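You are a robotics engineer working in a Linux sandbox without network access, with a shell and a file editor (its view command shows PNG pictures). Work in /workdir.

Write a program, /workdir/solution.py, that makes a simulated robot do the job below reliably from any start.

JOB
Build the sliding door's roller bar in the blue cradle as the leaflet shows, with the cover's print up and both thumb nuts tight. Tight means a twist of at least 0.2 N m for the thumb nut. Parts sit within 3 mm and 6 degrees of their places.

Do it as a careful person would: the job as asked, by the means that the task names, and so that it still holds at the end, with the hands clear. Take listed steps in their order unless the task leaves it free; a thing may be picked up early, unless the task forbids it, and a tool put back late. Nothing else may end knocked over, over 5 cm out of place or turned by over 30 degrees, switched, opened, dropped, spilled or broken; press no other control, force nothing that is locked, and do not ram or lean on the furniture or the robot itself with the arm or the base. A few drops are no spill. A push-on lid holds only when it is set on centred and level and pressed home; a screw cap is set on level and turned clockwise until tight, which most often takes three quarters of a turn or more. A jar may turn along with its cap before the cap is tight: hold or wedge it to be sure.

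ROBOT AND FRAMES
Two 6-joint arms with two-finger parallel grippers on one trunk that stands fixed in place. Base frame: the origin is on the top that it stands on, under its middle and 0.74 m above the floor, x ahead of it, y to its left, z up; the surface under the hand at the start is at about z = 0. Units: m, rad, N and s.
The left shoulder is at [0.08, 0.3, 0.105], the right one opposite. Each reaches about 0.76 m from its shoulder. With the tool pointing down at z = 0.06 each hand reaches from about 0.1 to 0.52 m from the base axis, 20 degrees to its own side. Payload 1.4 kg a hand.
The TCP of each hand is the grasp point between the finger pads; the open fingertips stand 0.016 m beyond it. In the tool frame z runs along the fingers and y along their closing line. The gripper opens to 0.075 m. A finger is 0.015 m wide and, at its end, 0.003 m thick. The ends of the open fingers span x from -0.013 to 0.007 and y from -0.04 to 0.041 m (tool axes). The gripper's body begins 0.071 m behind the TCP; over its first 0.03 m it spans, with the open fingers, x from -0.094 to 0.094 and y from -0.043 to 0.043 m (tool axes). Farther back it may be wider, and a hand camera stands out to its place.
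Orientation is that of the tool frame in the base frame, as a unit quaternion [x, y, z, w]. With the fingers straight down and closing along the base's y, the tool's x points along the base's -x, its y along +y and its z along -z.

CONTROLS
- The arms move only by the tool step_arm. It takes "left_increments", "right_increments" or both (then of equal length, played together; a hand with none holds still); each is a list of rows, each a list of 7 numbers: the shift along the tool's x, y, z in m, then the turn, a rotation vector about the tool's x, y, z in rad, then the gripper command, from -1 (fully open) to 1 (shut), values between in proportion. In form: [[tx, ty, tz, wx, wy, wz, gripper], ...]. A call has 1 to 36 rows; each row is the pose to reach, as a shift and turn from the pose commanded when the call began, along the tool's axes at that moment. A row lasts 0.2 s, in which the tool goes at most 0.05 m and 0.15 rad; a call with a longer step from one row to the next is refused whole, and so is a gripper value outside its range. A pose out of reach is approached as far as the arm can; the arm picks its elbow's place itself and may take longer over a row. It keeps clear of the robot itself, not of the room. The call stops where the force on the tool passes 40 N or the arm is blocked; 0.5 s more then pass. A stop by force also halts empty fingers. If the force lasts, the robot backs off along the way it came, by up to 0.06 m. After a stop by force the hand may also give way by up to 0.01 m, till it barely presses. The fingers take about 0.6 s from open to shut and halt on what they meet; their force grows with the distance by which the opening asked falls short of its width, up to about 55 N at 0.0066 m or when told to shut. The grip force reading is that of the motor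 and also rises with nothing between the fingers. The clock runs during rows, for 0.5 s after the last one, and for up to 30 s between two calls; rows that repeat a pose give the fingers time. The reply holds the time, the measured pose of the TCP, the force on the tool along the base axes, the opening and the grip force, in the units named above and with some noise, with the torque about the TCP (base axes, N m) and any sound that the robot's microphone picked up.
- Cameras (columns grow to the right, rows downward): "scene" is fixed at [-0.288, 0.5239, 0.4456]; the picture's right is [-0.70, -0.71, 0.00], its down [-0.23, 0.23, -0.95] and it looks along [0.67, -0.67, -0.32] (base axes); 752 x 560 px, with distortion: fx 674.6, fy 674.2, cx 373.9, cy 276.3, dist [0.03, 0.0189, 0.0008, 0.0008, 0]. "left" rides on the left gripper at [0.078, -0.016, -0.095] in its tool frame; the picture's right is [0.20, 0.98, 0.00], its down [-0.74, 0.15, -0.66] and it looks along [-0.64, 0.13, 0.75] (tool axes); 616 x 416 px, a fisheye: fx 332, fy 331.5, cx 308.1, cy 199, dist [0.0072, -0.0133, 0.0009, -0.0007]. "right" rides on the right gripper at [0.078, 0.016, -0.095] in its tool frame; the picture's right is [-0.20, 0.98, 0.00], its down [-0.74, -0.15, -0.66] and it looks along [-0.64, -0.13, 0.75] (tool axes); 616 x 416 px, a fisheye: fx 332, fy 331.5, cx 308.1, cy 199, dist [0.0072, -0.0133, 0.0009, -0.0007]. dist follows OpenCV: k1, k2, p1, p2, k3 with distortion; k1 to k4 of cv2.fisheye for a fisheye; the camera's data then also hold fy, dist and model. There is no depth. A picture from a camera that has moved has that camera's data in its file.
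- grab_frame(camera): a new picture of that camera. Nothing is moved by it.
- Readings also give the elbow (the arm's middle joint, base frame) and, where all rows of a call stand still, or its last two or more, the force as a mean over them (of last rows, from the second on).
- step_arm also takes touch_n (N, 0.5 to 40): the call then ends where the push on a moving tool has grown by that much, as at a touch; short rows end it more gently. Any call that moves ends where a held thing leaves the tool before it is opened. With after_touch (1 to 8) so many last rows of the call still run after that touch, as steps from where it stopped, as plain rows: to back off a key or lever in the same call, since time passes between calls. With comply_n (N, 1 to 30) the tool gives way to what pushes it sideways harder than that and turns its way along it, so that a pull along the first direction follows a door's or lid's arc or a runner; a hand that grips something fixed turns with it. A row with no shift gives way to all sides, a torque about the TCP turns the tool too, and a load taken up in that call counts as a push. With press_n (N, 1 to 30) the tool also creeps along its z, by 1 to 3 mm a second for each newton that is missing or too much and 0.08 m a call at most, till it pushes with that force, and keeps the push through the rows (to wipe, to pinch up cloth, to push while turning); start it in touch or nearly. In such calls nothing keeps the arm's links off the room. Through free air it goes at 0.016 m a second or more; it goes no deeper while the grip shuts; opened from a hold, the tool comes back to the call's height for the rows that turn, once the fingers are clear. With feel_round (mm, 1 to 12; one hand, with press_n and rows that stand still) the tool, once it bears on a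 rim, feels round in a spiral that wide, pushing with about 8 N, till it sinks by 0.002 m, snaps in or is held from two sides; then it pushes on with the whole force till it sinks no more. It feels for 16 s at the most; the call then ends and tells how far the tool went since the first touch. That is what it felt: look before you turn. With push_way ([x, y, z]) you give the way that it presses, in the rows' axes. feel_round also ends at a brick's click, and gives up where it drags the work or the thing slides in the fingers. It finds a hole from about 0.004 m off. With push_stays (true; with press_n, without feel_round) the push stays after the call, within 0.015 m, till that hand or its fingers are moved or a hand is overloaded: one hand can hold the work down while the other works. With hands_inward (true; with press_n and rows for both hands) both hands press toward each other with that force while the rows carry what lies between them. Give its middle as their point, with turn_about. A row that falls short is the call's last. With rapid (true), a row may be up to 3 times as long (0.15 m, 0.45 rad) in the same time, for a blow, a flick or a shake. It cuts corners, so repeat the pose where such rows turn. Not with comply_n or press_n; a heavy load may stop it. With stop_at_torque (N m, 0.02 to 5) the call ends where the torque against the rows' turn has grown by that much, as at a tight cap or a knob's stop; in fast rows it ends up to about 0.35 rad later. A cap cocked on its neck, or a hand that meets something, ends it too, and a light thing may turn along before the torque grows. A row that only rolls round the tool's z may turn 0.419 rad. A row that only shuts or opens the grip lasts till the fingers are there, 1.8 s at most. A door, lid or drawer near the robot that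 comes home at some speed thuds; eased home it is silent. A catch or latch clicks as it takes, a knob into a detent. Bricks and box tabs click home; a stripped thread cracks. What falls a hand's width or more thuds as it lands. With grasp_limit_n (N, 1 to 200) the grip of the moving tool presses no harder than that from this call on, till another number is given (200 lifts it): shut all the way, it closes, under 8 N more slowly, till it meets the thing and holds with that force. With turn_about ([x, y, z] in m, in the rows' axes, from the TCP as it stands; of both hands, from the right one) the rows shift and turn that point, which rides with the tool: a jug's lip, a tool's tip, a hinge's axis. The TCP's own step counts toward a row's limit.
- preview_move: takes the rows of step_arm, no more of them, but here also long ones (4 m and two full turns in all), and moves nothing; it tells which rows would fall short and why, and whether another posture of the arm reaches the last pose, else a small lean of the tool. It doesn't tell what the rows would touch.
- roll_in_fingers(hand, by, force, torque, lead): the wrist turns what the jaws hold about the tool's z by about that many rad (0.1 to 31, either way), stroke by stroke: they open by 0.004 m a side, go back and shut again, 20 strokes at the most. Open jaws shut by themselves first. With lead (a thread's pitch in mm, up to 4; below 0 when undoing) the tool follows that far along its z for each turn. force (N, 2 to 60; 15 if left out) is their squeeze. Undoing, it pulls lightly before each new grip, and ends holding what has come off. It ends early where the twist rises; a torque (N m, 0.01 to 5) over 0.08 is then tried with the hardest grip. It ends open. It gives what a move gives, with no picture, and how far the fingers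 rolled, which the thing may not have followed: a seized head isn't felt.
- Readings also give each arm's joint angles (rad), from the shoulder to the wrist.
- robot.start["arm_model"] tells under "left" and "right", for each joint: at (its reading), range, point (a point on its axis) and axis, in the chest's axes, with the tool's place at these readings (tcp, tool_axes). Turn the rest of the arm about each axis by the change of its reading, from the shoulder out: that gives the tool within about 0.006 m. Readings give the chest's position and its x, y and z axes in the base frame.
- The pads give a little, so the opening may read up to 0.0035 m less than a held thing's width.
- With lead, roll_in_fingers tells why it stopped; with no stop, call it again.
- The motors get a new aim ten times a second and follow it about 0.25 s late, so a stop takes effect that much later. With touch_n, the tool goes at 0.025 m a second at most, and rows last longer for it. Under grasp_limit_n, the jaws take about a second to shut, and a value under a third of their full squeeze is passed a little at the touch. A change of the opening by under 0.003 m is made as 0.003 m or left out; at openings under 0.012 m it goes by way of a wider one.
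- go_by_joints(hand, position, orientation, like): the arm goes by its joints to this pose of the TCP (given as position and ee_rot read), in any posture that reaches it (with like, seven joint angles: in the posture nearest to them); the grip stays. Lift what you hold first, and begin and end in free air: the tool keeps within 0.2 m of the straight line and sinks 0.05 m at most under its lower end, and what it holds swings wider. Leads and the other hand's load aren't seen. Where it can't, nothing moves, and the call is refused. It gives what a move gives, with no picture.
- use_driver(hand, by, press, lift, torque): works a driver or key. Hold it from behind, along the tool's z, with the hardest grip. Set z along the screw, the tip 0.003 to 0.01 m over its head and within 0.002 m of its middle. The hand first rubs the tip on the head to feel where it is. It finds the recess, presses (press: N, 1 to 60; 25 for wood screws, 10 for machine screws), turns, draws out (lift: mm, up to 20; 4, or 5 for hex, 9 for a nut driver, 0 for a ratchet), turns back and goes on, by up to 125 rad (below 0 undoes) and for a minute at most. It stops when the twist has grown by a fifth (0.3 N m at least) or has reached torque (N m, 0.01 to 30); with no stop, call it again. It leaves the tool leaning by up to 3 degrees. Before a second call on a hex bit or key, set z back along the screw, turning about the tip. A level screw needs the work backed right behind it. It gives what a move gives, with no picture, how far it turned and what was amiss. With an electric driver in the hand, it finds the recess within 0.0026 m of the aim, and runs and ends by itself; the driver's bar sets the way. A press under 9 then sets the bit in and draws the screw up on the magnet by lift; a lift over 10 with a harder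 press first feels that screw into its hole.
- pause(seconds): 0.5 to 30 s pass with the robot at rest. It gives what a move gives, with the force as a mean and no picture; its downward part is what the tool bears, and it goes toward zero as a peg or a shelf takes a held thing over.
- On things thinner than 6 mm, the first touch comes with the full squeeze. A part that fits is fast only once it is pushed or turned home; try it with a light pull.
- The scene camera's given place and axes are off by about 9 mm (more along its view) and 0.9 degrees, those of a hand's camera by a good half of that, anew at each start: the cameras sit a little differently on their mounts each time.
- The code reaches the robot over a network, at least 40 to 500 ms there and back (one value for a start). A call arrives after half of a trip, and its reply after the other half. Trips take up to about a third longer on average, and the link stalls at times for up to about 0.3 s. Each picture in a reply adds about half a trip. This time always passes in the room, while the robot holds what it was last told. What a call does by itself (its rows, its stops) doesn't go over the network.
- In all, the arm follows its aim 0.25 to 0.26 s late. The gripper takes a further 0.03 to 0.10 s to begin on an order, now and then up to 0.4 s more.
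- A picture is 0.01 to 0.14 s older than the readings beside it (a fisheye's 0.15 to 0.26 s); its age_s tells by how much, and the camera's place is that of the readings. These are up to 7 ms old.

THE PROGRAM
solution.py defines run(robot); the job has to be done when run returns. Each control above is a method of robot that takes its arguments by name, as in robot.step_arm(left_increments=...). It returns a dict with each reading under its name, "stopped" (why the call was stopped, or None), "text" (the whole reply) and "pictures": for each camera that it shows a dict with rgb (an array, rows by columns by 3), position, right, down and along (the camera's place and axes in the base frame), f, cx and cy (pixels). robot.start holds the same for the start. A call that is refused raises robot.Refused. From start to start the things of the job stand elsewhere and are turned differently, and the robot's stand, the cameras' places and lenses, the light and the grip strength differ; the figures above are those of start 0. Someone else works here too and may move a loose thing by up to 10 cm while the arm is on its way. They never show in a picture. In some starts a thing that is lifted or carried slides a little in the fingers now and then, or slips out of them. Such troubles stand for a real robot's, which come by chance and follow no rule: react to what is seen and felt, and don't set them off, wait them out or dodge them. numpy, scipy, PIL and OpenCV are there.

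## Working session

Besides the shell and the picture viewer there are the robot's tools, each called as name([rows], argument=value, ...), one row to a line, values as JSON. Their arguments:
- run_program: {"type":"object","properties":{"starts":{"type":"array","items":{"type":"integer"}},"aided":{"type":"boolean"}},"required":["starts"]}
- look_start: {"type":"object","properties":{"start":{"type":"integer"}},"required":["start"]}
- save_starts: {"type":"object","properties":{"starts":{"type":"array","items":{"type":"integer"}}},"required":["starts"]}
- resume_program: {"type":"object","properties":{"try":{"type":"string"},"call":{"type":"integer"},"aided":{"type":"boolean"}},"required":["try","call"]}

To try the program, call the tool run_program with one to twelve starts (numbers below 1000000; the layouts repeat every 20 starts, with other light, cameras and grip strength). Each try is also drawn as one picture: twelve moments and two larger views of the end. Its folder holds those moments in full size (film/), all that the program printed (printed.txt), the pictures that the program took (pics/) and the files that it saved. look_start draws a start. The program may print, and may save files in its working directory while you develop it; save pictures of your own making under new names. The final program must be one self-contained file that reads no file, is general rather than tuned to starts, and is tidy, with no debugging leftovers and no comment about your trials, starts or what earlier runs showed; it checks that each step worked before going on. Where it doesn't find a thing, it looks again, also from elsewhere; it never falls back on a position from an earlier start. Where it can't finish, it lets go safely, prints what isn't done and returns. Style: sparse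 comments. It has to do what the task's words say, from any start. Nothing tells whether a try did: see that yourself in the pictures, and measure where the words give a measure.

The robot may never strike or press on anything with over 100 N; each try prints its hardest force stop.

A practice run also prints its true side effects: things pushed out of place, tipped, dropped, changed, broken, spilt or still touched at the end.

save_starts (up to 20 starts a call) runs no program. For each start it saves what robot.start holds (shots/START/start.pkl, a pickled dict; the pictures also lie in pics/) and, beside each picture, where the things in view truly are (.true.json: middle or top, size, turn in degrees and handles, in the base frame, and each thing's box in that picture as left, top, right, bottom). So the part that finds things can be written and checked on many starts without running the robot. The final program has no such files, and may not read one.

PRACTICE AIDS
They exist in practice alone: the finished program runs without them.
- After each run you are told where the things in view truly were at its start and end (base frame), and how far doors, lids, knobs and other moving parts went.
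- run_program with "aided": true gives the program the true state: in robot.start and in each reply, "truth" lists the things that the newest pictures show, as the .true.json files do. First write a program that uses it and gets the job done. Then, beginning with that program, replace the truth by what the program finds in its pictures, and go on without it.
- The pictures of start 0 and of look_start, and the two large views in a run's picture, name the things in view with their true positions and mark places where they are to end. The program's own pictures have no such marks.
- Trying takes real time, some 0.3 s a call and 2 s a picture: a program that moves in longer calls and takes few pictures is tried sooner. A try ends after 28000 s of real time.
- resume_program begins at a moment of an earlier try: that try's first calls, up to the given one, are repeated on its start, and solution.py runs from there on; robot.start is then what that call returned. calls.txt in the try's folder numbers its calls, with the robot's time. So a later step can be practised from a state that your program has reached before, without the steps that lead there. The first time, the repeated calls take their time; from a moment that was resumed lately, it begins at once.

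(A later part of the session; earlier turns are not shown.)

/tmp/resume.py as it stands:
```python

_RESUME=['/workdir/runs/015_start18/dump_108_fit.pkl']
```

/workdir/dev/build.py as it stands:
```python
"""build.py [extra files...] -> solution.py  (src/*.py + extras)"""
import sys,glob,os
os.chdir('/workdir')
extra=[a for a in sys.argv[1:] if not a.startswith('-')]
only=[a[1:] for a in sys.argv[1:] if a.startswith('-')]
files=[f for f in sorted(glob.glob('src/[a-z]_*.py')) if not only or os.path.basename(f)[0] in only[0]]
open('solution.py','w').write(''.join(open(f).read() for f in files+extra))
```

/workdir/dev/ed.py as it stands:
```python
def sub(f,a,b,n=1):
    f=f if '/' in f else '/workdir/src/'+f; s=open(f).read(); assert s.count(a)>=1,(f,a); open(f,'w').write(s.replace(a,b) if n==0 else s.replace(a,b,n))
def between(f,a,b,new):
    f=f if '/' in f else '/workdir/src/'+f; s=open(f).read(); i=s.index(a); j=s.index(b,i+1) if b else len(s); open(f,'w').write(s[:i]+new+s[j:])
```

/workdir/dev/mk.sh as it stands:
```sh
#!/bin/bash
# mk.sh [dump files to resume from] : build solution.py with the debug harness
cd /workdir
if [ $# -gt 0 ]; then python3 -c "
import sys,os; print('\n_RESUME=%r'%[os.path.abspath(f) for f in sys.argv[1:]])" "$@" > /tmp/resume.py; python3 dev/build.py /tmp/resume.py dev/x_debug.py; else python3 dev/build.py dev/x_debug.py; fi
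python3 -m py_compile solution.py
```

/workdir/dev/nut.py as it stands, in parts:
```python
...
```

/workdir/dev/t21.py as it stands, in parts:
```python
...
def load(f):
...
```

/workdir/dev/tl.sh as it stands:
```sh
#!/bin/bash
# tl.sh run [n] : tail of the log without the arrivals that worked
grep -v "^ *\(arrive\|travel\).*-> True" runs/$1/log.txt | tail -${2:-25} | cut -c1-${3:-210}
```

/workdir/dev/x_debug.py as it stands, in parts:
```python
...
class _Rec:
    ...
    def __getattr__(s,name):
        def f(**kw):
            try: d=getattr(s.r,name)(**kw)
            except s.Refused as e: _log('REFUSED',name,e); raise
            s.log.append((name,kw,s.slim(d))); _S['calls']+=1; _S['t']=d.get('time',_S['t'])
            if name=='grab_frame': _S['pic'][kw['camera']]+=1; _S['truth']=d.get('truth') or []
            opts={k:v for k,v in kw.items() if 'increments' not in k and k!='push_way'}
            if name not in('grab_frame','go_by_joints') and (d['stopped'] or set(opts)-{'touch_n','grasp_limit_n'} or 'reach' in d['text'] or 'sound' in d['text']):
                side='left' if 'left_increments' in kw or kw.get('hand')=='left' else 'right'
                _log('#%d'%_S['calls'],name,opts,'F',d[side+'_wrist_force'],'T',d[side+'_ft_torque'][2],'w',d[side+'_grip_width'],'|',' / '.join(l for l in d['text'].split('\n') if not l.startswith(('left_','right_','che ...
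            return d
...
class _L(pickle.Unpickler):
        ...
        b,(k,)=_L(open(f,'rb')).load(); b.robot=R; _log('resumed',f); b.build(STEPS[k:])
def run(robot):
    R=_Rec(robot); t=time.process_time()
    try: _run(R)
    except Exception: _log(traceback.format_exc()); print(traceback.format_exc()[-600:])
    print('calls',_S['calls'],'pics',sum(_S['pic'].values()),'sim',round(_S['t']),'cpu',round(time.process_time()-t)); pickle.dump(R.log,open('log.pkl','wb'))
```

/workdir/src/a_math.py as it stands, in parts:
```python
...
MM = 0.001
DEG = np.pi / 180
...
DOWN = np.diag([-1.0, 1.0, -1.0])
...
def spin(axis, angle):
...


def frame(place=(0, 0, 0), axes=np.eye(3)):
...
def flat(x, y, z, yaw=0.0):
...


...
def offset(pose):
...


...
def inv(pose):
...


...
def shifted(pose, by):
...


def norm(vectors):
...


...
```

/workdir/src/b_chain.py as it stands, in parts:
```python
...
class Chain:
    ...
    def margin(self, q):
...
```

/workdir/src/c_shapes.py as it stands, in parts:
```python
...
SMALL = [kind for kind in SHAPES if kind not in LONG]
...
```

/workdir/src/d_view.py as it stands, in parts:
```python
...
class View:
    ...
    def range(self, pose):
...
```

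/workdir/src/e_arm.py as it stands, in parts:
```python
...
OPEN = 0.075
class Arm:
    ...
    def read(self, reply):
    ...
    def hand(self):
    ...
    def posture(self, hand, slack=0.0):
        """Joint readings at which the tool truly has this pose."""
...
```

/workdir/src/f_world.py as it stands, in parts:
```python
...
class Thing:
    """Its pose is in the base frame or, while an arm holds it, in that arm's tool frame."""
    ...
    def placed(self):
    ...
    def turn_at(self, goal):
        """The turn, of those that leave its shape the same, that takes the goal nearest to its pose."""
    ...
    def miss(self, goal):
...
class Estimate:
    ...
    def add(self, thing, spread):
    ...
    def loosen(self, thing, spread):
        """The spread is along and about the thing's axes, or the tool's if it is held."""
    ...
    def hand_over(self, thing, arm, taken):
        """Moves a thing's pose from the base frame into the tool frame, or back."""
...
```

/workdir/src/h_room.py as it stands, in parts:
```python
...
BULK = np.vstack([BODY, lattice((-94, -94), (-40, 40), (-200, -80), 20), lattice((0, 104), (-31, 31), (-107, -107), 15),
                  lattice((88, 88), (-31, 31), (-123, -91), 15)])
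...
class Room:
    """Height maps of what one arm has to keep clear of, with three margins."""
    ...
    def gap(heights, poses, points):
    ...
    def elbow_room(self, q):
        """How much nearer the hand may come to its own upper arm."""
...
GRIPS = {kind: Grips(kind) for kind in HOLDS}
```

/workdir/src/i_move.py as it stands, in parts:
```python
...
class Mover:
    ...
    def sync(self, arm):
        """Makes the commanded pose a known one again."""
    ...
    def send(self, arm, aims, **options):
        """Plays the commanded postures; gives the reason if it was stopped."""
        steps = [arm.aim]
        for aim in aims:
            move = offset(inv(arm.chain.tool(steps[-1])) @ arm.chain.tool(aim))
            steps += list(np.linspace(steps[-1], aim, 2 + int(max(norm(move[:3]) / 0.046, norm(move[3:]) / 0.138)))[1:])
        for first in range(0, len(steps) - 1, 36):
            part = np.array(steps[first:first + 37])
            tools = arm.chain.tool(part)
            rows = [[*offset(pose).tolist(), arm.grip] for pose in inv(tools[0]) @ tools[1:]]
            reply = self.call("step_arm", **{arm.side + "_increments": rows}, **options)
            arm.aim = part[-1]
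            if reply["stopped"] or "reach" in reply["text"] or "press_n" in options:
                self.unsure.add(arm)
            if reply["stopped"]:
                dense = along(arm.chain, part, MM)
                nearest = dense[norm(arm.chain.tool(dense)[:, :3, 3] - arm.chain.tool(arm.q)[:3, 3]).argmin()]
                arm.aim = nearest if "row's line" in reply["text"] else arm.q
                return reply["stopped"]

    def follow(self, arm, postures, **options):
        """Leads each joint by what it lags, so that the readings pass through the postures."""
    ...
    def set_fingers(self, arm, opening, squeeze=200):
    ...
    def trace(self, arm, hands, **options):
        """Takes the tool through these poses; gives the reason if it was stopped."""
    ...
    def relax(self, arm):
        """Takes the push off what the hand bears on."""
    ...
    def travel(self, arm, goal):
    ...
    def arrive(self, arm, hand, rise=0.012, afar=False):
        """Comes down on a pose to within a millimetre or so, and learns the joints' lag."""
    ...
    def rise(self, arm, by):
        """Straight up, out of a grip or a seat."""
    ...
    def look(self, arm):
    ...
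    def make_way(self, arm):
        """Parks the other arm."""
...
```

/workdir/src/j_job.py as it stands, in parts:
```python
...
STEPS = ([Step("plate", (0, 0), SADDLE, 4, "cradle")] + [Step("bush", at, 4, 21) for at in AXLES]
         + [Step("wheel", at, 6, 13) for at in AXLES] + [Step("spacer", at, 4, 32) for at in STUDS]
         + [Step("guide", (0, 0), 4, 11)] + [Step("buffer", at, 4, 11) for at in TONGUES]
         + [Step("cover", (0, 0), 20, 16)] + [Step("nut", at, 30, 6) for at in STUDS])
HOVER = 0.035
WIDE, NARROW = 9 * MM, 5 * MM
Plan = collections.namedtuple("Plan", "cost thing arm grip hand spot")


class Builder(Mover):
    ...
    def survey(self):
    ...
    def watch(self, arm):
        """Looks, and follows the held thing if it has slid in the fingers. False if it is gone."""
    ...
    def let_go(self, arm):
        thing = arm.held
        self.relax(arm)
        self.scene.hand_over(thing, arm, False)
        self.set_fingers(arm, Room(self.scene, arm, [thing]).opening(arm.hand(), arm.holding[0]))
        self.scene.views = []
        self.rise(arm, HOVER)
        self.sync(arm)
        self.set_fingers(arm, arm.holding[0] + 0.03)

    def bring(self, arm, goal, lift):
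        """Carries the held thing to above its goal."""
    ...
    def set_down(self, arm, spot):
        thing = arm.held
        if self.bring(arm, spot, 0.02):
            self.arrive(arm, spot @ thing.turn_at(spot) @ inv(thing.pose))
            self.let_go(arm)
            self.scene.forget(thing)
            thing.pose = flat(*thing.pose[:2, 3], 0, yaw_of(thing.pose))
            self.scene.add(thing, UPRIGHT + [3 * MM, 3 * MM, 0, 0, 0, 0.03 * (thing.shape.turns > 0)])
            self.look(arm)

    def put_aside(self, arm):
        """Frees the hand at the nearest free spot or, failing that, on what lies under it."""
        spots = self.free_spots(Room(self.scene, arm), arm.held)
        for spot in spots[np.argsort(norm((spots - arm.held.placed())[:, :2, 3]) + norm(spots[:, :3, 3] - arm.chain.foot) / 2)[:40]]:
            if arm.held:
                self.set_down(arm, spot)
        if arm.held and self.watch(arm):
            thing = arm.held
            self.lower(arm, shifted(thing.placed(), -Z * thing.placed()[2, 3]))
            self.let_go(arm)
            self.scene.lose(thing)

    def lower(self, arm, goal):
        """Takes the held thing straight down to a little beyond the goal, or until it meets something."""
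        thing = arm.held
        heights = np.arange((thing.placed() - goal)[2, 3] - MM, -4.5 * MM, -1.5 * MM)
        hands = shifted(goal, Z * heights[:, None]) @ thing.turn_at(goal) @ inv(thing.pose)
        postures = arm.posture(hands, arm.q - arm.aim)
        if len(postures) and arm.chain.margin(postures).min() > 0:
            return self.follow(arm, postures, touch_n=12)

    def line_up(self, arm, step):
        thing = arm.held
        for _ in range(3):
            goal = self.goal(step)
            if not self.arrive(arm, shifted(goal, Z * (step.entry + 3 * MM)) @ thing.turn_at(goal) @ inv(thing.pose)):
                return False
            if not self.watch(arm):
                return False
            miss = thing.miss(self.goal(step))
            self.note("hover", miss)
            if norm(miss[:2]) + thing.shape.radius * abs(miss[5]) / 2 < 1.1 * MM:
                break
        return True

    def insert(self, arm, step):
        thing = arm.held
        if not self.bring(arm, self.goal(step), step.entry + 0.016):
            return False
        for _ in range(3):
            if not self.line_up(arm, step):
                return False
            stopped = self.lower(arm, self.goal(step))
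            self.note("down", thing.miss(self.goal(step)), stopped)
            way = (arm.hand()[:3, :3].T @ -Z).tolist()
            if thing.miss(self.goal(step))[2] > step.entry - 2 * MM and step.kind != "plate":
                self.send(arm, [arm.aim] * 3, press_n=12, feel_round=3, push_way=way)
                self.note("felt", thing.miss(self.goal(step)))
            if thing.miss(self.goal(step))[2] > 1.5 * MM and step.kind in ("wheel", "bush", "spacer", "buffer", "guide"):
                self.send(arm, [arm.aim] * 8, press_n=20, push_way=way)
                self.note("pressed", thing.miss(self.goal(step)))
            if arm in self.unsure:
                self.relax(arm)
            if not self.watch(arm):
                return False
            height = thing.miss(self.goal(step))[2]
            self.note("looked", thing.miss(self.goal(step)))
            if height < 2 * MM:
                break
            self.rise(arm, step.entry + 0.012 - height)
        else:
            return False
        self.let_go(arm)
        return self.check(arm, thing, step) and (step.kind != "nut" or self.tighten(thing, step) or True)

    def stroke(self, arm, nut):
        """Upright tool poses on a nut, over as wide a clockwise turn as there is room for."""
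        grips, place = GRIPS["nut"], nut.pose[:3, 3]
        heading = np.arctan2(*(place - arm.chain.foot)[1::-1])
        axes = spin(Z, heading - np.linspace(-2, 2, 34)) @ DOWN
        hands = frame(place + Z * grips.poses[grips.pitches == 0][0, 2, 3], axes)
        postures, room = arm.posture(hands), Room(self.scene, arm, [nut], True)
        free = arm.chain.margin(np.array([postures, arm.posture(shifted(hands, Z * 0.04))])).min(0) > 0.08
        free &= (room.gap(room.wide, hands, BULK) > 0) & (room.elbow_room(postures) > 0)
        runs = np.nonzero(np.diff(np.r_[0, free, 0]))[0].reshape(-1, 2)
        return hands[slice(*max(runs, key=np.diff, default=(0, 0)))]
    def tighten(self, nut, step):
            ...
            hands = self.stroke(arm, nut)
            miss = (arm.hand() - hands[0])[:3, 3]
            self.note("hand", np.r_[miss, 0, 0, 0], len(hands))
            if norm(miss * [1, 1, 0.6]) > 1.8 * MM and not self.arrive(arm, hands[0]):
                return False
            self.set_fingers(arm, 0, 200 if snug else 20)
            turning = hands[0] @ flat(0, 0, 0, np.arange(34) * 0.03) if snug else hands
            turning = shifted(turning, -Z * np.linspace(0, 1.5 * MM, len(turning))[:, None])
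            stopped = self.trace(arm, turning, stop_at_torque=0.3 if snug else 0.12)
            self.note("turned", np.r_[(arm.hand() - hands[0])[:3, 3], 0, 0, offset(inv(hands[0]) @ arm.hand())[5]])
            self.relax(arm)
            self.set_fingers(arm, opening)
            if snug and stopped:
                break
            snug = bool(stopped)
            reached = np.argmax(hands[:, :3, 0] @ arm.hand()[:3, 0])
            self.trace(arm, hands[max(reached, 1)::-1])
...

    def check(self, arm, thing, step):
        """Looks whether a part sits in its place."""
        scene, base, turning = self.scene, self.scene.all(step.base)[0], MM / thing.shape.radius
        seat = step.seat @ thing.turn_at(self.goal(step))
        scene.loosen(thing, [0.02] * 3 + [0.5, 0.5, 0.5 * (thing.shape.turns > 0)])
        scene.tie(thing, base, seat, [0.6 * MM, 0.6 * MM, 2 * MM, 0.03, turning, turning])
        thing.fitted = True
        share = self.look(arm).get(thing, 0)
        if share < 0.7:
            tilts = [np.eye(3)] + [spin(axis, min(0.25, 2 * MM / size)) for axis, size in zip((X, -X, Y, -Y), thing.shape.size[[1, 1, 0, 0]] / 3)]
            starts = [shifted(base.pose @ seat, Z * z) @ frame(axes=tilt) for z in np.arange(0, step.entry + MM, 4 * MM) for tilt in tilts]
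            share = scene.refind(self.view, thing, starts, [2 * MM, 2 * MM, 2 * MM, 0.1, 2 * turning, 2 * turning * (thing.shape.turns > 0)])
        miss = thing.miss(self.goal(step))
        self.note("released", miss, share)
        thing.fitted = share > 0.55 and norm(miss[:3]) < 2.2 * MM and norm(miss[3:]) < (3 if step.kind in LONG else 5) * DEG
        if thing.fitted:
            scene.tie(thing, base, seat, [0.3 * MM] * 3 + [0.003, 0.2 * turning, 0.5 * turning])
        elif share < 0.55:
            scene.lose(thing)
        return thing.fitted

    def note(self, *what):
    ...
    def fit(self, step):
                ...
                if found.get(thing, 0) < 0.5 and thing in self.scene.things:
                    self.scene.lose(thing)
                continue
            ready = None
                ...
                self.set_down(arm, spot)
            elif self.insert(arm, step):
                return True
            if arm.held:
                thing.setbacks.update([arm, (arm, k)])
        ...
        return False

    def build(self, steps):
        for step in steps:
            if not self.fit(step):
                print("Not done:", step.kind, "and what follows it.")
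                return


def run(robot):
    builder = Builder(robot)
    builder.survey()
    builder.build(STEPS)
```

```bash
cd /workdir && dev/tl.sh 017_start18 400 250 | grep -v "look [LR]\|^ *-> True $" | cut -c1-125 | sed 's/step_arm//; s/stop_at_torque//; s/(right hand)//' | awk '/^ *(nut|hand|turned|#)/{printf "%s",$0; if($1=="turned")print ""; next}{print}' | sed 's/  */ /g' | cut -c1-260; python3 dev/nut.py runs/017_start18 right 16 252 | grep "^[0-9]*     " | awk '{printf "%s | ",$0}' | sed 's/  */ /g' | cut -c1-2500
```

```text
resumed /workdir/runs/015_start18/dump_108_fit.pkl
[0 #0] fit nut@[-75 12]
 plan nut@[-75 12] -> (1.45 nut[ 406 -234 0] R 3 T[ 405 -234 21] None) pitch 10 width 26
 plan nut@[-75 12] -> (1.31 nut[ 406 -234 0] R 3 T[ 405 -234 21] None) pitch 10 width 26
 [762 #2] grasp (1.31 nut[ 406 -234 0] R 3 T[ 405 -234 21] None)
 -> nut(held) width 25.5
 [770 #5] insert R nut@[-75 12]
 hover [-0.4 0. 10.2 -0.1 -0.6 -0. ]
 down [-0.2 -0.4 -0. -0.2 0.1 0. ] None
 looked [ 0.2 -0.1 -0.1 -0.1 -0.2 -0. ]
 released [ 0. -0.2 -0. 0.3 -0.3 0. ] 0.967
 [788 #16] tighten nut[345 -72 54] nut@[-75 12]
 nut [-0. -0.2 0.3 0. -0.2 0. ] hand [ 0.2 -0.1 24.8 0. 0. 0. ] 11 #21 {'': 0.12} F [-3.5, -3.7, -1.5] T 0.07 w 0.0259 | turned [-0.3 -1.6 0.8 0. 0. 69.3]
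 nut [-0. -0.2 0. 0.1 -0. 0. ] hand [ 0.7 -0.4 2.7 0. 0. 0. ] 11 #28 {'': 0.12} F [-4.0, -2.5, -1.9] T 0.1 w 0.0259 | turned [-0.2 -0. -0.5 0. 0. 69.4]
 nut [-0. -0.2 -0.2 0.1 -0. -0. ] hand [-0.2 0. 3.1 0. 0. 0. ] 12 #35 {'': 0.12} F [-2.9, -2.7, -1.4] T 0.04 w 0.0263 | turned [-0.3 0.2 -0.4 0. 0. 76. ]
 nut [ 0. -0.2 -0.4 0.1 -0. 0. ] hand [ 0.2 -0. 2.7 0. 0. 0. ] 12 #41 {'': 0.12} F [-3.9, -3.0, 0.0] T 0.07 w 0.0255 | turned [-0.1 -0. 2.6 0. 0. 76. ]
 nut [ 0. -0.2 -0.8 0.1 -0. -0. ] hand [ 0.6 -0.4 3.3 0. 0. 0. ] 12 #48 {'': 0.12} F [-4.5, -2.6, -1.9] T 0.06 w 0.0263 | turned [-0.2 -1.1 -1.2 0. 0. 76.2]
 nut [ 0.1 -0.2 -0.9 0.2 -0.1 -0. ] hand [-0.3 -0.5 3.2 0. 0. 0. ] 12 #55 {'': 0.12} F [-4.5, -1.6, -2.6] T 0.08 w 0.0255 | turned [-0.9 -0. -2.9 0. 0. 76.4]
 nut [ 0.1 -0.2 -0.6 0.2 -0.1 0. ] hand [0. 0.6 3. 0. 0. 0. ] 12 #62 {'': 0.12} F [-2.7, -2.6, -2.6] T 0.05 w 0.0263 | turned [-0.3 -0.4 0.9 0. 0. 76.2]
 nut [ 0.1 -0.2 -1.2 0.2 -0.1 0. ] hand [ 0.4 -0.9 3.1 0. 0. 0. ] 12 #69 {'': 0.12} F [-4.1, -2.3, -2.5] T 0.07 w 0.0259 | turned [-0.6 -0.8 -2.4 0. 0. 76.1]
 nut [ 0.1 -0.2 -1.2 0.2 -0.1 -0. ] hand [ 0.1 -0.1 3.7 0. 0. 0. ] 12 #76 {'': 0.12} F [-3.7, -3.4, -1.1] T 0.04 w 0.0263 | turned [-0.6 0.4 -0.3 0. 0. 75.8]
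 nut [ 0.1 -0.2 -1.5 0.2 -0.1 0. ] hand [-0.1 -0.4 3.2 0. 0. 0. ] 12 #83 {'': 0.12} F [-3.9, -3.0, -2.4] T 0.03 w 0.0259 | turned [-0.8 -1. -1.4 0. 0. 76.2]
 nut [ 0.1 -0.2 -1.7 0.2 -0.1 0. ] hand [ 0.8 -0.6 3. 0. 0. 0. ] 13 #90 {'': 0.12} F [-3.6, -1.5, -0.8] T 0.04 w 0.0263 | turned [-0.3 0.1 -0.4 0. 0. 82.6]
 nut [ 0.1 -0.2 -1.9 0.2 -0. -0. ] hand [-0.2 0.4 3.1 0. 0. 0. ] 13 #97 {'': 0.12} F [-4.1, -3.3, -1.5] T 0.05 w 0.0263 | turned [-0.3 -0.7 -0.2 0. 0. 82.9]
 nut [ 0.1 -0.2 -2.2 0.3 -0. -0. ] hand [-0.5 -1. 2.4 0. 0. 0. ] 13 #103 {'': 0.12} F [-4.9, -3.2, 0.0] T 0.07 w 0.0255 | turned [ 0.2 -1.1 2.1 0. 0. 82.8]
 nut [ 0.2 -0.2 -2.8 0.3 -0.1 0. ] hand [-0.9 -0.8 2.8 0. 0. 0. ] 13 #110 {'': 0.12} F [-3.3, -4.4, -2.4] T 0.08 w 0.0259 | turned [-0.2 -0.9 -0.2 0. 0. 83. ]
 nut [ 0.2 -0.2 -2.8 0.3 -0.1 0. ] hand [-1.7 -0.8 2.9 0. 0. 0. ] 14 #117 {'': 0.12} F [-3.4, -4.7, -1.9] T 0.06 w 0.0263 | turned [-0.2 -0.8 -0.7 0. 0. 90.2]
 nut [ 0.2 -0.2 -3. 0.3 -0.1 0. ] hand [0.2 0.4 1.9 0. 0. 0. ] 14 #123 {'': 0.12} F [-4.3, -3.8, 0.4] T 0.08 w 0.0263 | turned [ 0.3 -0.4 1.3 0. 0. 90. ]
 nut [ 0.2 -0.2 -3.3 0.3 -0.1 0. ] hand [0.1 0.6 2.6 0. 0. 0. ] 14 #129 {'': 0.12} F [-5.1, -3.7, 0.5] T 0.07 w 0.0263 | turned [ 0.4 -0.9 2.1 0. 0. 90.2]
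 nut [ 0.2 -0.2 -3.5 0.3 -0.1 0. ] hand [0.6 0.7 2.5 0. 0. 0. ] 14 #135 {'': 0.12} F [-3.6, -3.5, 0.1] T 0.07 w 0.0263 | turned [-0.2 -0.6 2.2 0. 0. 89.9]
 nut [ 0.2 -0.2 -3.6 0.3 -0.1 0. ] hand [0.1 0. 2.3 0. 0. 0. ] 14 #141 {'': 0.12} F [-2.9, -2.3, 0.2] T 0.06 w 0.0263 | turned [-0. -0.7 1.7 0. 0. 90.2]
 nut [ 0.2 -0.2 -3.9 0.3 -0.1 0. ] hand [-0.3 0.2 2.6 0. 0. 0. ] 15 #147 {'': 0.12} F [-4.7, -3.3, -0.2] T 0.07 w 0.0263 | turned [ 0.2 -0.6 1.9 0. 0. 97.2]
 tight [ 0.2 -0.2 -4.3 0.3 -0.1 0. ]
 -> False 
[1087 #152] fit nut@[75 12]
 plan nut@[75 12] -> (1.55 nut[ 313 -558 0] R 2 T[ 313 -559 20] None) pitch 0 width 26
 plan nut@[75 12] -> (1.33 nut[ 313 -559 0] R 2 T[ 313 -559 20] None) pitch 0 width 26
 [1098 #155] grasp (1.33 nut[ 313 -559 0] R 2 T[ 313 -559 20] None)
 -> nut(held) width 25.9
 [1105 #158] insert R nut@[75 12]
 hover [ 1. 0.8 9.4 -0.2 0.3 0. ]
 hover [-0.8 -0.3 7.8 0.1 -0. -0. ]
 down [ 0.9 0. 0.1 -0.2 -0.1 -0. ] None
 looked [ 0.5 -0.1 0. -0.2 -0. -0. ]
 released [ 0.2 0.1 0.7 -0.3 -0.1 -0. ] 0.933
 [1129 #171] tighten nut[ 348 -222 54] nut@[75 12]
 nut [ 0.3 0. 0.2 -0. 0. 0. ] hand [-0.6 1.1 23.3 0. 0. 0. ] 34 #176 {'': 0.12} F [3.3, 1.4, -0.6] T 0.04 w 0.0255 | turned [ -1. -0.2 0.5 0. 0. -131.7]
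 nut [ 0.2 0.1 -0.8 -0.1 0. 0. ] hand [0.1 0.2 5.3 0. 0. 0. ] 34 #183 {'': 0.12} F [3.1, -0.3, -0.6] T 0.04 w 0.0259 | turned [ -0.5 0.8 -0.3 0. 0. -131.7]
 nut [ 0.2 0.1 -1.7 -0.1 -0. 0. ] hand [ 0.1 -0.7 5.3 0. 0. 0. ] 34 #190 {'': 0.12} F [3.9, 0.6, -2.0] T 0.07 w 0.0263 | turned [ -0.5 1.1 -1.3 0. 0. -131.6]
 nut [ 0.2 0.1 -2.4 -0.1 -0.1 -0. ] hand [0.9 0.2 5.6 0. 0. 0. ] 34 #197 {'': 0.12} F [2.7, 1.1, 0.0] T 0.06 w 0.0259 | turned [ -1. 0.8 0.7 0. 0. -131.5]
 nut [ 0.2 0.1 -3. -0.1 -0.1 -0. ] hand [1.5 0.7 5. 0. 0. 0. ] 34 #204 {'': 0.12} F [2.9, 0.4, -0.8] T 0.09 w 0.0263 | turned [ -0.4 1. -0.2 0. 0. -131.3]
 nut [ 0.2 0.1 -3.9 -0.1 -0.1 -0. ] hand [2.1 0.7 5.8 0. 0. 0. ] 34 #211 {'': 0.12} F [3.3, -0.8, -0.7] T 0.05 w 0.0255 | turned [ -0.5 0.3 -0.5 0. 0. -131.5]
 nut [ 0.2 0.1 -4.3 -0.1 -0.1 -0. ] hand [-0.1 -0.5 4. 0. 0. 0. ] 34 #218 {'': 0.12} F [4.9, 0.8, -1.2] T 0.07 w 0.0259 | turned [ -0.3 0.2 -0.9 0. 0. -131.5]
 nut [ 0.2 0.1 -5. -0.1 -0.1 0. ] hand [-0.3 -0.4 5.8 0. 0. 0. ] 34 #225 {'': 0.12} F [4.3, 1.7, -0.7] T 0.07 w 0.0263 | turned [ -0.6 1.1 -0.6 0. 0. -131.7]
 nut [ 0.2 0.1 -5.5 -0.1 -0.2 -0. ] hand [0.6 0.6 5.3 0. 0. 0. ] 34 #232 {'': 0.12} F [3.1, 0.5, -0.7] T 0.06 w 0.0255 | turned [ -0.6 0.5 -0.8 0. 0. -131.5]
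 nut [ 0.2 0.1 -6. -0.1 -0.2 -0. ] hand [0.2 0.4 5.2 0. 0. 0. ] 34 #239 {'': 0.12} F [-1.2, 1.0, 0.5] T -0.12 w 0.0263 | stopped in row 17 : the torque turned [ -0.8 -0.6 -0.6 0. 0. 110.5]
 nut [ 0.2 0.1 -6.8 -0.1 -0.2 -0. ] hand [ 1.6 -1.3 5.9 0. 0. 0. ] 34 #247 {'': 0.3} F [-0.7, 0.2, 0.9] T -0.02 w 0.0252 | stopped in row 16 : the torque turned [ 0.9 -2.8 0.3 0. 0. 23. ]
 tight [ 0.2 0.1 -7.1 -0.1 -0.2 0. ]
16 [342. -75. 61.] [96.0, 0] | 18 [342. -75. 61.] [96.0, 0] | 25 [342. -75. 61.] [27.0, 0] | 32 [342. -75. 61.] [-42.0, 0] | 39 [342. -75. 60.] [-118.0, 0] | 45 [342. -74. 60.] [167.0, 0] | 52 [342. -75. 60.] [91.0, 0] | 59 [342. -74. 60.] [15.0, 0] | 66 [342. -74. 59.] [-61.0, 0] | 73 [342. -74. 59.] [-136.0, 0] | 80 [341. -75. 59.] [148.0, 0] | 87 [341. -74. 59.] [73.0, 0] | 94 [342. -74. 59.] [-9.0, 0] | 101 [342. -74. 58.] [-92.0, 0] | 107 [342. -75. 58.] [-173.0, 0] | 114 [342. -75. 58.] [104.0, 0] | 121 [342. -75. 58.] [14.0, 0] | 127 [343. -75. 57.] [-76.0, 0] | 133 [343. -75. 57.] [-166.0, 0] | 139 [343. -75. 57.] [104.0, 0] | 145 [343. -75. 57.] [14.0, 0] | 152 [343. -75. 56.] [-83.0, 0] | 155 | 160 [343. -75. 56.] [-83.0, 0] [ 344. -224. 82.] [62.0, 0] | 162 [343. -75. 56.] [-83.0, 0] [ 341. -224. 70.] [62.0, 0] | 164 [343. -75. 56.] [-83.0, 0] [ 340. -226. 68.] [61.0, 0] | 166 [342. -75. 56.] [-83.0, 0] [ 342. -225. 61.] [62.0, 0] | 171 [342. -75. 56.] [-83.0, 0] [ 342. -225. 61.] [62.0, 0] | 173 [ 342. -225. 61.] [62.0, 0] | 180 [ 341. -225. 60.] [-163.0, 0] | 187 [ 341. -225. 60.] [-32.0, 0] | 194 [ 341. -225. 59.] [100.0, 0] | 201 [ 341. -225. 58.] [-129.0, 0] | 208 [ 341. -225. 58.] [3.0, 0] | 215 [ 341. -225. 57.] [136.0, 0] | 222 [ 341. -225. 56.] [-93.0, 0] | 229 [ 341. -225. 56.] [39.0, 0] | 236 [ 341. -226. 55.] [170.0, 0] | 244 [ 341. -226. 55.]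 [62.0, 0] | 252 [343. -75. 56.] [-83.0, 0] [ 341. -225. 55.] [46.0, 0] | 
```

```bash
cd /workdir && cat > /tmp/exp.py <<'E'

def _run(R):
    b,(k,)=_L(open('/workdir/runs/017_start18/dump_152_fit.pkl','rb')).load(); b.robot=R
    arm=b.arms[1]
    for a in b.arms: a.read(R.start)
    b.unsure.add(arm); arm.grip=float(1-2*0.038/OPEN); b.sync(arm)
    goal=b.goal(STEPS[-1]); nut=Thing('nut',shifted(goal,-Z*0.006)); h0=b.stroke(arm,nut)[0]
    b.arrive(arm,h0); b.set_fingers(arm,0)
    for i in range(26):
        b.trace(arm,h0@flat(0,0,0,(i+np.arange(4)/3)*0.07))
        T=[R.log[-1][2]['right_ft_torque'][2]]; txt=R.log[-1][2]['text']
        for _ in range(2):
            d=R.grab_frame(camera='right'); T.append(d['right_ft_torque'][2])
        y=[(t['yaw'],t['centre']) for t in d['truth'] if 'nut' in t['name'] and t['centre'][1]<-0.2]
        print(i,T,'hand %.1f'%(offset(inv(h0)@arm.hand())[5]/DEG),'lag6 %.3f'%(arm.aim-arm.q)[5],y,d['right_wrist_force'],[l for l in txt.split('\n') if 'sound' in l or 'stop' in l or 'crack' in l])
E
cat /tmp/exp.py > /tmp/exp2.py; python3 - <<'E'
s=open('/workdir/dev/x_debug.py').read()
i=s.index("def run(robot):")
open('/tmp/dbg.py','w').write(s[:i]+open('/tmp/exp.py').read()+s[i:])
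E
python3 dev/build.py /tmp/dbg.py; sed -n '561p' runs/017_start18/calls.txt
```

```text
561 1371.5 s grab_frame
```

resume_program(try="017_start18", call=561, aided=true)

```text
start 18: the program ran to its end; ended at 1379 s after 5 calls; force stops 0; side effects: rl nut1 is still touched; picture: runs/018_start18/film.png
truly, at the start (base frame, m): axle plate middle [0.198, 0.084, 0.018], turned 91.0 degrees; flanged bush middle [0.389, 0.121, 0.008], turned 108.0 degrees; grooved wheel middle [0.227, -0.543, 0.006], turned -171.0 degrees; flanged bush middle [0.295, 0.089, 0.008], turned -161.0 degrees; flanged bush middle [0.272, -0.093, 0.008], turned 49.0 degrees; grooved wheel middle [0.25, -0.183, 0.006], turned -93.0 degrees; flanged bush middle [0.279, 0.233, 0.008], turned 24.0 degrees; grooved wheel middle [0.186, -0.116, 0.006], turned 82.0 degrees; spacer sleeve middle [0.434, 0.257, 0.008], turned -165.0 degrees; end buffer middle [0.129, 0.174, 0.008], turned 148.0 degrees; spacer sleeve middle [0.337, 0.129, 0.008], turned 140.0 degrees; end buffer middle [0.282, 0.139, 0.008], turned -82.0 degrees; track guide middle [0.477, -0.126, 0.008], turned 174.0 degrees; cover plate middle [0.484, -0.38, 0.016], turned -93.0 degrees; thumb nut middle [0.4, -0.237, 0.007], turned 82.0 degrees; thumb nut middle [0.302, -0.56, 0.007], turned 15.0 degrees
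truly, at the end (base frame, m): axle plate middle [0.33, -0.15, 0.042], turned -90.0 degrees; grooved wheel middle [0.318, -0.255, 0.036], turned -81.0 degrees; grooved wheel middle [0.321, -0.045, 0.036], turned -93.0 degrees; grooved wheel middle [0.32, -0.106, 0.036], turned 68.0 degrees; track guide middle [0.32, -0.151, 0.036], turned -90.0 degrees; cover plate middle [0.329, -0.151, 0.046], turned -90.0 degrees; thumb nut middle [0.343, -0.075, 0.056], turned -83.0 degrees; thumb nut middle [0.341, -0.225, 0.055], turned 61.0 degrees; plate rest middle [0.484, -0.38, 0.007], turned -93.0 degrees; plate rest middle [0.46, 0.05, 0.007], turned -90.0 degrees; leaflet middle [0.653, -0.128, 0.133], turned -91.0 degrees
Traceback (most recent call last):
  File "solution.py", line 1842, in run
    try: _run(R)
         ~~~~^^^
  File "solution.py", line 1837, in _run
    d=R.grab_frame(camera='right'); T.append(d['right_ft_torque'][2])
                                             ~^^^^^^^^^^^^^^^^^^^
KeyError: 'right_ft_torque'

calls 5 pics 1 sim 1378 cpu 0
```

```bash
cd /workdir && python3 - <<'E'
s=open('/tmp/exp.py').read()
s=s.replace("""            d=R.grab_frame(camera='right'); T.append(d['right_ft_torque'][2])
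""","""            p=R.pause(seconds=0.5); T.append(p['right_ft_torque'][2])
        d=R.grab_frame(camera='right')
""").replace("d['right_wrist_force']","p['right_wrist_force']")
open('/tmp/exp.py','w').write(s)
s=open('/workdir/dev/x_debug.py').read()
i=s.index("def run(robot):")
open('/tmp/dbg.py','w').write(s[:i]+open('/tmp/exp.py').read()+s[i:])
E
python3 dev/build.py /tmp/dbg.py; cat /tmp/exp.py
```

```text
def _run(R):
    b,(k,)=_L(open('/workdir/runs/017_start18/dump_152_fit.pkl','rb')).load(); b.robot=R
    arm=b.arms[1]
    for a in b.arms: a.read(R.start)
    b.unsure.add(arm); arm.grip=float(1-2*0.038/OPEN); b.sync(arm)
    goal=b.goal(STEPS[-1]); nut=Thing('nut',shifted(goal,-Z*0.006)); h0=b.stroke(arm,nut)[0]
    b.arrive(arm,h0); b.set_fingers(arm,0)
    for i in range(26):
        b.trace(arm,h0@flat(0,0,0,(i+np.arange(4)/3)*0.07))
        T=[R.log[-1][2]['right_ft_torque'][2]]; txt=R.log[-1][2]['text']
        for _ in range(2):
            p=R.pause(seconds=0.5); T.append(p['right_ft_torque'][2])
        d=R.grab_frame(camera='right')
        y=[(t['yaw'],t['centre']) for t in d['truth'] if 'nut' in t['name'] and t['centre'][1]<-0.2]
        print(i,T,'hand %.1f'%(offset(inv(h0)@arm.hand())[5]/DEG),'lag6 %.3f'%(arm.aim-arm.q)[5],y,p['right_wrist_force'],[l for l in txt.split('\n') if 'sound' in l or 'stop' in l or 'crack' in l])
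```

resume_program(try="017_start18", call=561, aided=true)

```text
start 18: the program ran to its end; ended at 1480 s after 107 calls; force stops 0; side effects: rl nut1 is still touched; picture: runs/019_start18/film.png
truly, at the start (base frame, m): axle plate middle [0.198, 0.084, 0.018], turned 91.0 degrees; flanged bush middle [0.389, 0.121, 0.008], turned 108.0 degrees; grooved wheel middle [0.227, -0.543, 0.006], turned -171.0 degrees; flanged bush middle [0.295, 0.089, 0.008], turned -161.0 degrees; flanged bush middle [0.272, -0.093, 0.008], turned 49.0 degrees; grooved wheel middle [0.25, -0.183, 0.006], turned -93.0 degrees; flanged bush middle [0.279, 0.233, 0.008], turned 24.0 degrees; grooved wheel middle [0.186, -0.116, 0.006], turned 82.0 degrees; spacer sleeve middle [0.434, 0.257, 0.008], turned -165.0 degrees; end buffer middle [0.129, 0.174, 0.008], turned 148.0 degrees; spacer sleeve middle [0.337, 0.129, 0.008], turned 140.0 degrees; end buffer middle [0.282, 0.139, 0.008], turned -82.0 degrees; track guide middle [0.477, -0.126, 0.008], turned 174.0 degrees; cover plate middle [0.484, -0.38, 0.016], turned -93.0 degrees; thumb nut middle [0.4, -0.237, 0.007], turned 82.0 degrees; thumb nut middle [0.302, -0.56, 0.007], turned 15.0 degrees
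truly, at the end (base frame, m): axle plate middle [0.33, -0.15, 0.042], turned -90.0 degrees; grooved wheel middle [0.319, -0.255, 0.036], turned -81.0 degrees; grooved wheel middle [0.319, -0.195, 0.036], turned -129.0 degrees; grooved wheel middle [0.321, -0.045, 0.036], turned -93.0 degrees; grooved wheel middle [0.32, -0.106, 0.036], turned 68.0 degrees; end buffer middle [0.328, -0.293, 0.036], turned 90.0 degrees; end buffer middle [0.331, -0.009, 0.036], turned -91.0 degrees; track guide middle [0.32, -0.15, 0.036], turned -90.0 degrees; cover plate middle [0.33, -0.151, 0.046], turned -91.0 degrees; thumb nut middle [0.343, -0.075, 0.056], turned -83.0 degrees; thumb nut middle [0.341, -0.225, 0.055], turned 7.0 degrees; plate rest middle [0.484, -0.38, 0.007], turned -93.0 degrees; plate rest middle [0.46, 0.05, 0.007], turned -90.0 degrees; leaflet middle [0.653, -0.128, 0.133], turned -91.0 degrees
1, -0.225, 0.055])] [-2.4, -2.1, -2.2] []
1 [0.25, 0.19, 0.14] hand 6.8 lag6 0.033 [(58.0, [0.341, -0.225, 0.055])] [-1.9, -1.7, -0.8] []
2 [0.28, 0.24, 0.21] hand 10.6 lag6 0.035 [(55.0, [0.341, -0.225, 0.055])] [-3.4, -2.1, -0.5] []
3 [0.37, 0.3, 0.17] hand 14.3 lag6 0.041 [(52.0, [0.341, -0.225, 0.055])] [-1.2, -2.6, -1.3] []
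4 [0.39, 0.29, 0.22] hand 17.7 lag6 0.052 [(49.0, [0.341, -0.225, 0.055])] [-2.8, -0.8, -0.9] []
5 [0.43, 0.35, 0.28] hand 22.0 lag6 0.047 [(45.0, [0.342, -0.225, 0.055])] [-3.4, -2.1, -2.3] []
6 [0.5, 0.38, 0.36] hand 25.2 lag6 0.058 [(42.0, [0.341, -0.225, 0.055])] [-3.2, -1.0, -3.3] []
7 [0.55, 0.47, 0.41] hand 28.8 lag6 0.064 [(39.0, [0.341, -0.225, 0.055])] [-2.7, -1.6, -1.8] []
8 [0.5, 0.44, 0.38] hand 32.9 lag6 0.063 [(36.0, [0.341, -0.225, 0.055])] [-2.8, -1.0, -0.7] []
9 [0.65, 0.51, 0.4] hand 36.5 lag6 0.068 [(33.0, [0.342, -0.225, 0.055])] [-4.1, -1.7, -1.3] []
10 [0.65, 0.54, 0.46] hand 39.8 lag6 0.079 [(30.0, [0.341, -0.225, 0.055])] [-4.2, -1.8, -1.4] []
11 [0.64, 0.57, 0.45] hand 43.9 lag6 0.075 [(27.0, [0.341, -0.225, 0.055])] [-3.7, -1.6, -1.4] []
12 [0.68, 0.59, 0.48] hand 47.9 lag6 0.074 [(25.0, [0.342, -0.225, 0.055])] [-3.7, -1.5, -1.9] []
13 [0.63, 0.52, 0.48] hand 52.1 lag6 0.071 [(23.0, [0.342, -0.225, 0.055])] [-3.6, -0.7, -2.1] []
14 [0.61, 0.5, 0.5] hand 56.3 lag6 0.067 [(21.0, [0.341, -0.225, 0.055])] [-3.2, -0.5, 0.0] []
15 [0.54, 0.5, 0.41] hand 60.9 lag6 0.060 [(20.0, [0.341, -0.225, 0.055])] [-4.1, -0.8, -1.9] []
16 [0.41, 0.4, 0.37] hand 65.5 lag6 0.053 [(19.0, [0.341, -0.225, 0.055])] [-4.7, 0.0, -1.9] []
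17 [0.34, 0.29, 0.28] hand 70.6 lag6 0.039 [(19.0, [0.341, -0.225, 0.055])] [-4.9, -1.6, -0.8] []
18 [0.23, 0.19, 0.19] hand 75.4 lag6 0.026 [(19.0, [0.341, -0.225, 0.055])] [-3.5, -0.5, -1.7] []
19 [0.35, 0.28, 0.27] hand 78.5 lag6 0.039 [(18.0, [0.341, -0.225, 0.055])] [-2.8, 0.4, -0.7] []
20 [0.52, 0.47, 0.42] hand 81.0 lag6 0.060 [(17.0, [0.341, -0.225, 0.055])] [-2.3, 0.2, -0.2] []
21 [0.66, 0.58, 0.52] hand 83.7 lag6 0.079 [(15.0, [0.341, -0.225, 0.055])] [-3.8, 0.5, -0.5] []
22 [0.71, 0.63, 0.55] hand 87.2 lag6 0.085 [(13.0, [0.341, -0.225, 0.055])] [-2.0, 0.3, -1.2] []
23 [0.75, 0.69, 0.57] hand 91.0 lag6 0.089 [(11.0, [0.341, -0.225, 0.055])] [-3.5, -0.8, -0.9] []
24 [0.67, 0.57, 0.56] hand 95.7 lag6 0.081 [(9.0, [0.341, -0.225, 0.055])] [-5.0, -1.0, -0.9] []
25 [0.62, 0.54, 0.47] hand 100.6 lag6 0.069 [(7.0, [0.341, -0.225, 0.055])] [-3.4, -1.2, -0.4] []
calls 107 pics 26 sim 1480 cpu 1
```

```bash
cd /workdir
python3 - <<'E'
import sys; sys.path.insert(0,'dev')
from ed import *
between('j_job.py',"    def lower(self","    def line_up(",'''    def lower(self, arm, goal, force=12):
        """Takes the held thing straight down to beyond the goal, or until it meets that much force."""
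        thing = arm.held
        heights = np.arange((thing.placed() - goal)[2, 3] - MM, -0.4 * MM * force, -1.5 * MM)
        hands = shifted(goal, Z * heights[:, None]) @ thing.turn_at(goal) @ inv(thing.pose)
        postures = arm.posture(hands, arm.q - arm.aim)
        if len(postures) and arm.chain.margin(postures).min() > 0:
            self.follow(arm, postures, touch_n=force)

''')
between('j_job.py',"    def insert(self","    def check(",'''    def insert(self, arm, step):
        thing = arm.held
        if not self.bring(arm, self.goal(step), step.entry + 0.016):
            return False
        for _ in range(4):
            if not self.line_up(arm, step):
                return False
            self.lower(arm, self.goal(step))
            self.note("down", thing.miss(self.goal(step)))
            if step.kind in SMALL and 1.5 * MM < thing.miss(self.goal(step))[2] < step.entry - 3 * MM:
                self.sync(arm)
                self.lower(arm, self.goal(step), 28)
                self.note("pressed", thing.miss(self.goal(step)))
            self.relax(arm)
            if not self.watch(arm):
                return False
            height = thing.miss(self.goal(step))[2]
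            self.note("looked", thing.miss(self.goal(step)))
            if height < 2 * MM:
                self.let_go(arm)
                return self.check(arm, thing, step)
            self.rise(arm, max(step.entry + 0.008 - height, 0.006))
        return False

    def stroke(self, arm, nut):
        """Upright tool poses on a nut, over as wide a clockwise turn as there is room for."""
        grips, place = GRIPS["nut"], nut.pose[:3, 3]
        heading = np.arctan2(*(place - arm.chain.foot)[1::-1])
        axes = spin(Z, heading - np.linspace(-2, 2, 34)) @ DOWN
        hands = frame(place + Z * grips.poses[grips.pitches == 0][0, 2, 3], axes)
        postures, room = arm.posture(hands), Room(self.scene, arm, [nut], True)
        free = arm.chain.margin(np.array([postures, arm.posture(shifted(hands, Z * 0.012))])).min(0) > 0.04
        free &= (room.gap(room.wide, hands, BULK) > 0) & (room.elbow_room(postures) > 0)
        runs = np.nonzero(np.diff(np.r_[0, free, 0]))[0].reshape(-1, 2)
        return hands[slice(*max(runs, key=np.diff, default=(0, 0)))]

    def follow_nut(self, arm, nut):
        self.scene.loosen(nut, [0, 0, MM, 0, 0, 0])
        self.look(arm)
        return self.stroke(arm, nut)

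    def tighten(self, nut, step):
        """Runs a nut down with a light grip, then draws it up slowly with the full one until it twice holds."""
        arm = max(self.arms, key=lambda a: len(self.stroke(a, nut)) - 30 * norm(nut.pose[:3, 3] - a.chain.foot))
        hands, opening, stops = self.stroke(arm, nut), GRIPS["nut"].widths[0] + 0.012, 0
        if len(hands) < 10:
            return False
        self.make_way(arm)
        arm.grip = float(1 - 2 * opening / OPEN)
        hovers = shifted(hands, Z * 0.02)
        hover = hovers[arm.chain.margin(arm.posture(hovers)).argmax()]
        if not self.arrive(arm, hover, afar=True):
            return False
        self.follow_nut(arm, nut)
        self.arrive(arm, frame(nut.pose[:3, 3] + (hands[0] - nut.pose)[2, 3] * Z, hover[:3, :3]))
        for _ in range(5 + 450 // len(hands)):
            self.trace(arm, hands[max(np.argmax(hands[:, :3, 0] @ arm.hand()[:3, 0]), 1)::-1])
            hands = self.follow_nut(arm, nut)
            self.note("nut", np.r_[nut.miss(self.goal(step))[:3], (arm.hand() - hands[0])[:3, 3] * DEG * 1000], len(hands))
            if norm((arm.hand() - hands[0])[:3, 3] * [1, 1, 0.6]) > 1.8 * MM and not self.arrive(arm, hands[0]):
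                break
            self.set_fingers(arm, 0, 200 if stops else 20)
            turning = hands[0] @ flat(0, 0, 0, np.arange(34) * 0.03) if stops else hands
            turning = shifted(turning, -Z * np.linspace(0, 1.5 * MM, len(turning))[:, None])
            stopped = self.trace(arm, turning, stop_at_torque=TWIST if stops else 0.12)
            stops = stops + 1 if "torque" in (stopped or "") else 0
            self.relax(arm)
            self.set_fingers(arm, opening)
            if stops == 3:
                break
        self.rise(arm, HOVER)
        self.follow_nut(arm, nut)
        self.note("tight", nut.miss(self.goal(step)))
        return stops == 3 and nut.miss(self.goal(step))[2] < 3 * MM - THREAD

''')
sub('j_job.py','''HOVER = 0.035
''','''HOVER = 0.035
THREAD = 6 * MM
TWIST = 0.33
''')
sub('j_job.py','''            elif self.insert(arm, step):
                return True
''','''            elif self.insert(arm, step):
                return step.kind != "nut" or self.tighten(thing, step)
''')
sub('j_job.py','''        thing = arm.held
        self.relax(arm)
        self.scene.hand_over(thing, arm, False)
        self.set_fingers(arm, Room''','''        thing = arm.held
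        self.scene.hand_over(thing, arm, False)
        self.set_fingers(arm, Room''')
sub('j_job.py','''@ inv(thing.pose))
            self.let_go(arm)''','''@ inv(thing.pose))
            self.relax(arm)
            self.let_go(arm)''')
sub('j_job.py','''thing.placed()[2, 3]))
            self.let_go(arm)''','''thing.placed()[2, 3]))
            self.relax(arm)
            self.let_go(arm)''')
between('j_job.py',"    def build(self",None,'''    def build(self, steps):
        for k, step in enumerate(steps):
            if not self.fit(step):
                print("Not done:", ", ".join(step.kind for step in steps[k:]))
                break
        for arm in self.arms:
            self.travel(arm, arm.park)


def run(robot):
    builder = Builder(robot)
    builder.survey()
    builder.build(STEPS)
''')
sub('/workdir/dev/x_debug.py',"set(opts)-{'touch_n','grasp_limit_n'}","set(opts)-{'touch_n','grasp_limit_n','stop_at_torque'}")
E
dev/mk.sh; free -m | head -2
```

```text
               total        used        free      shared  buff/cache   available
Mem:            3984         295        3775          13          75        3689
```

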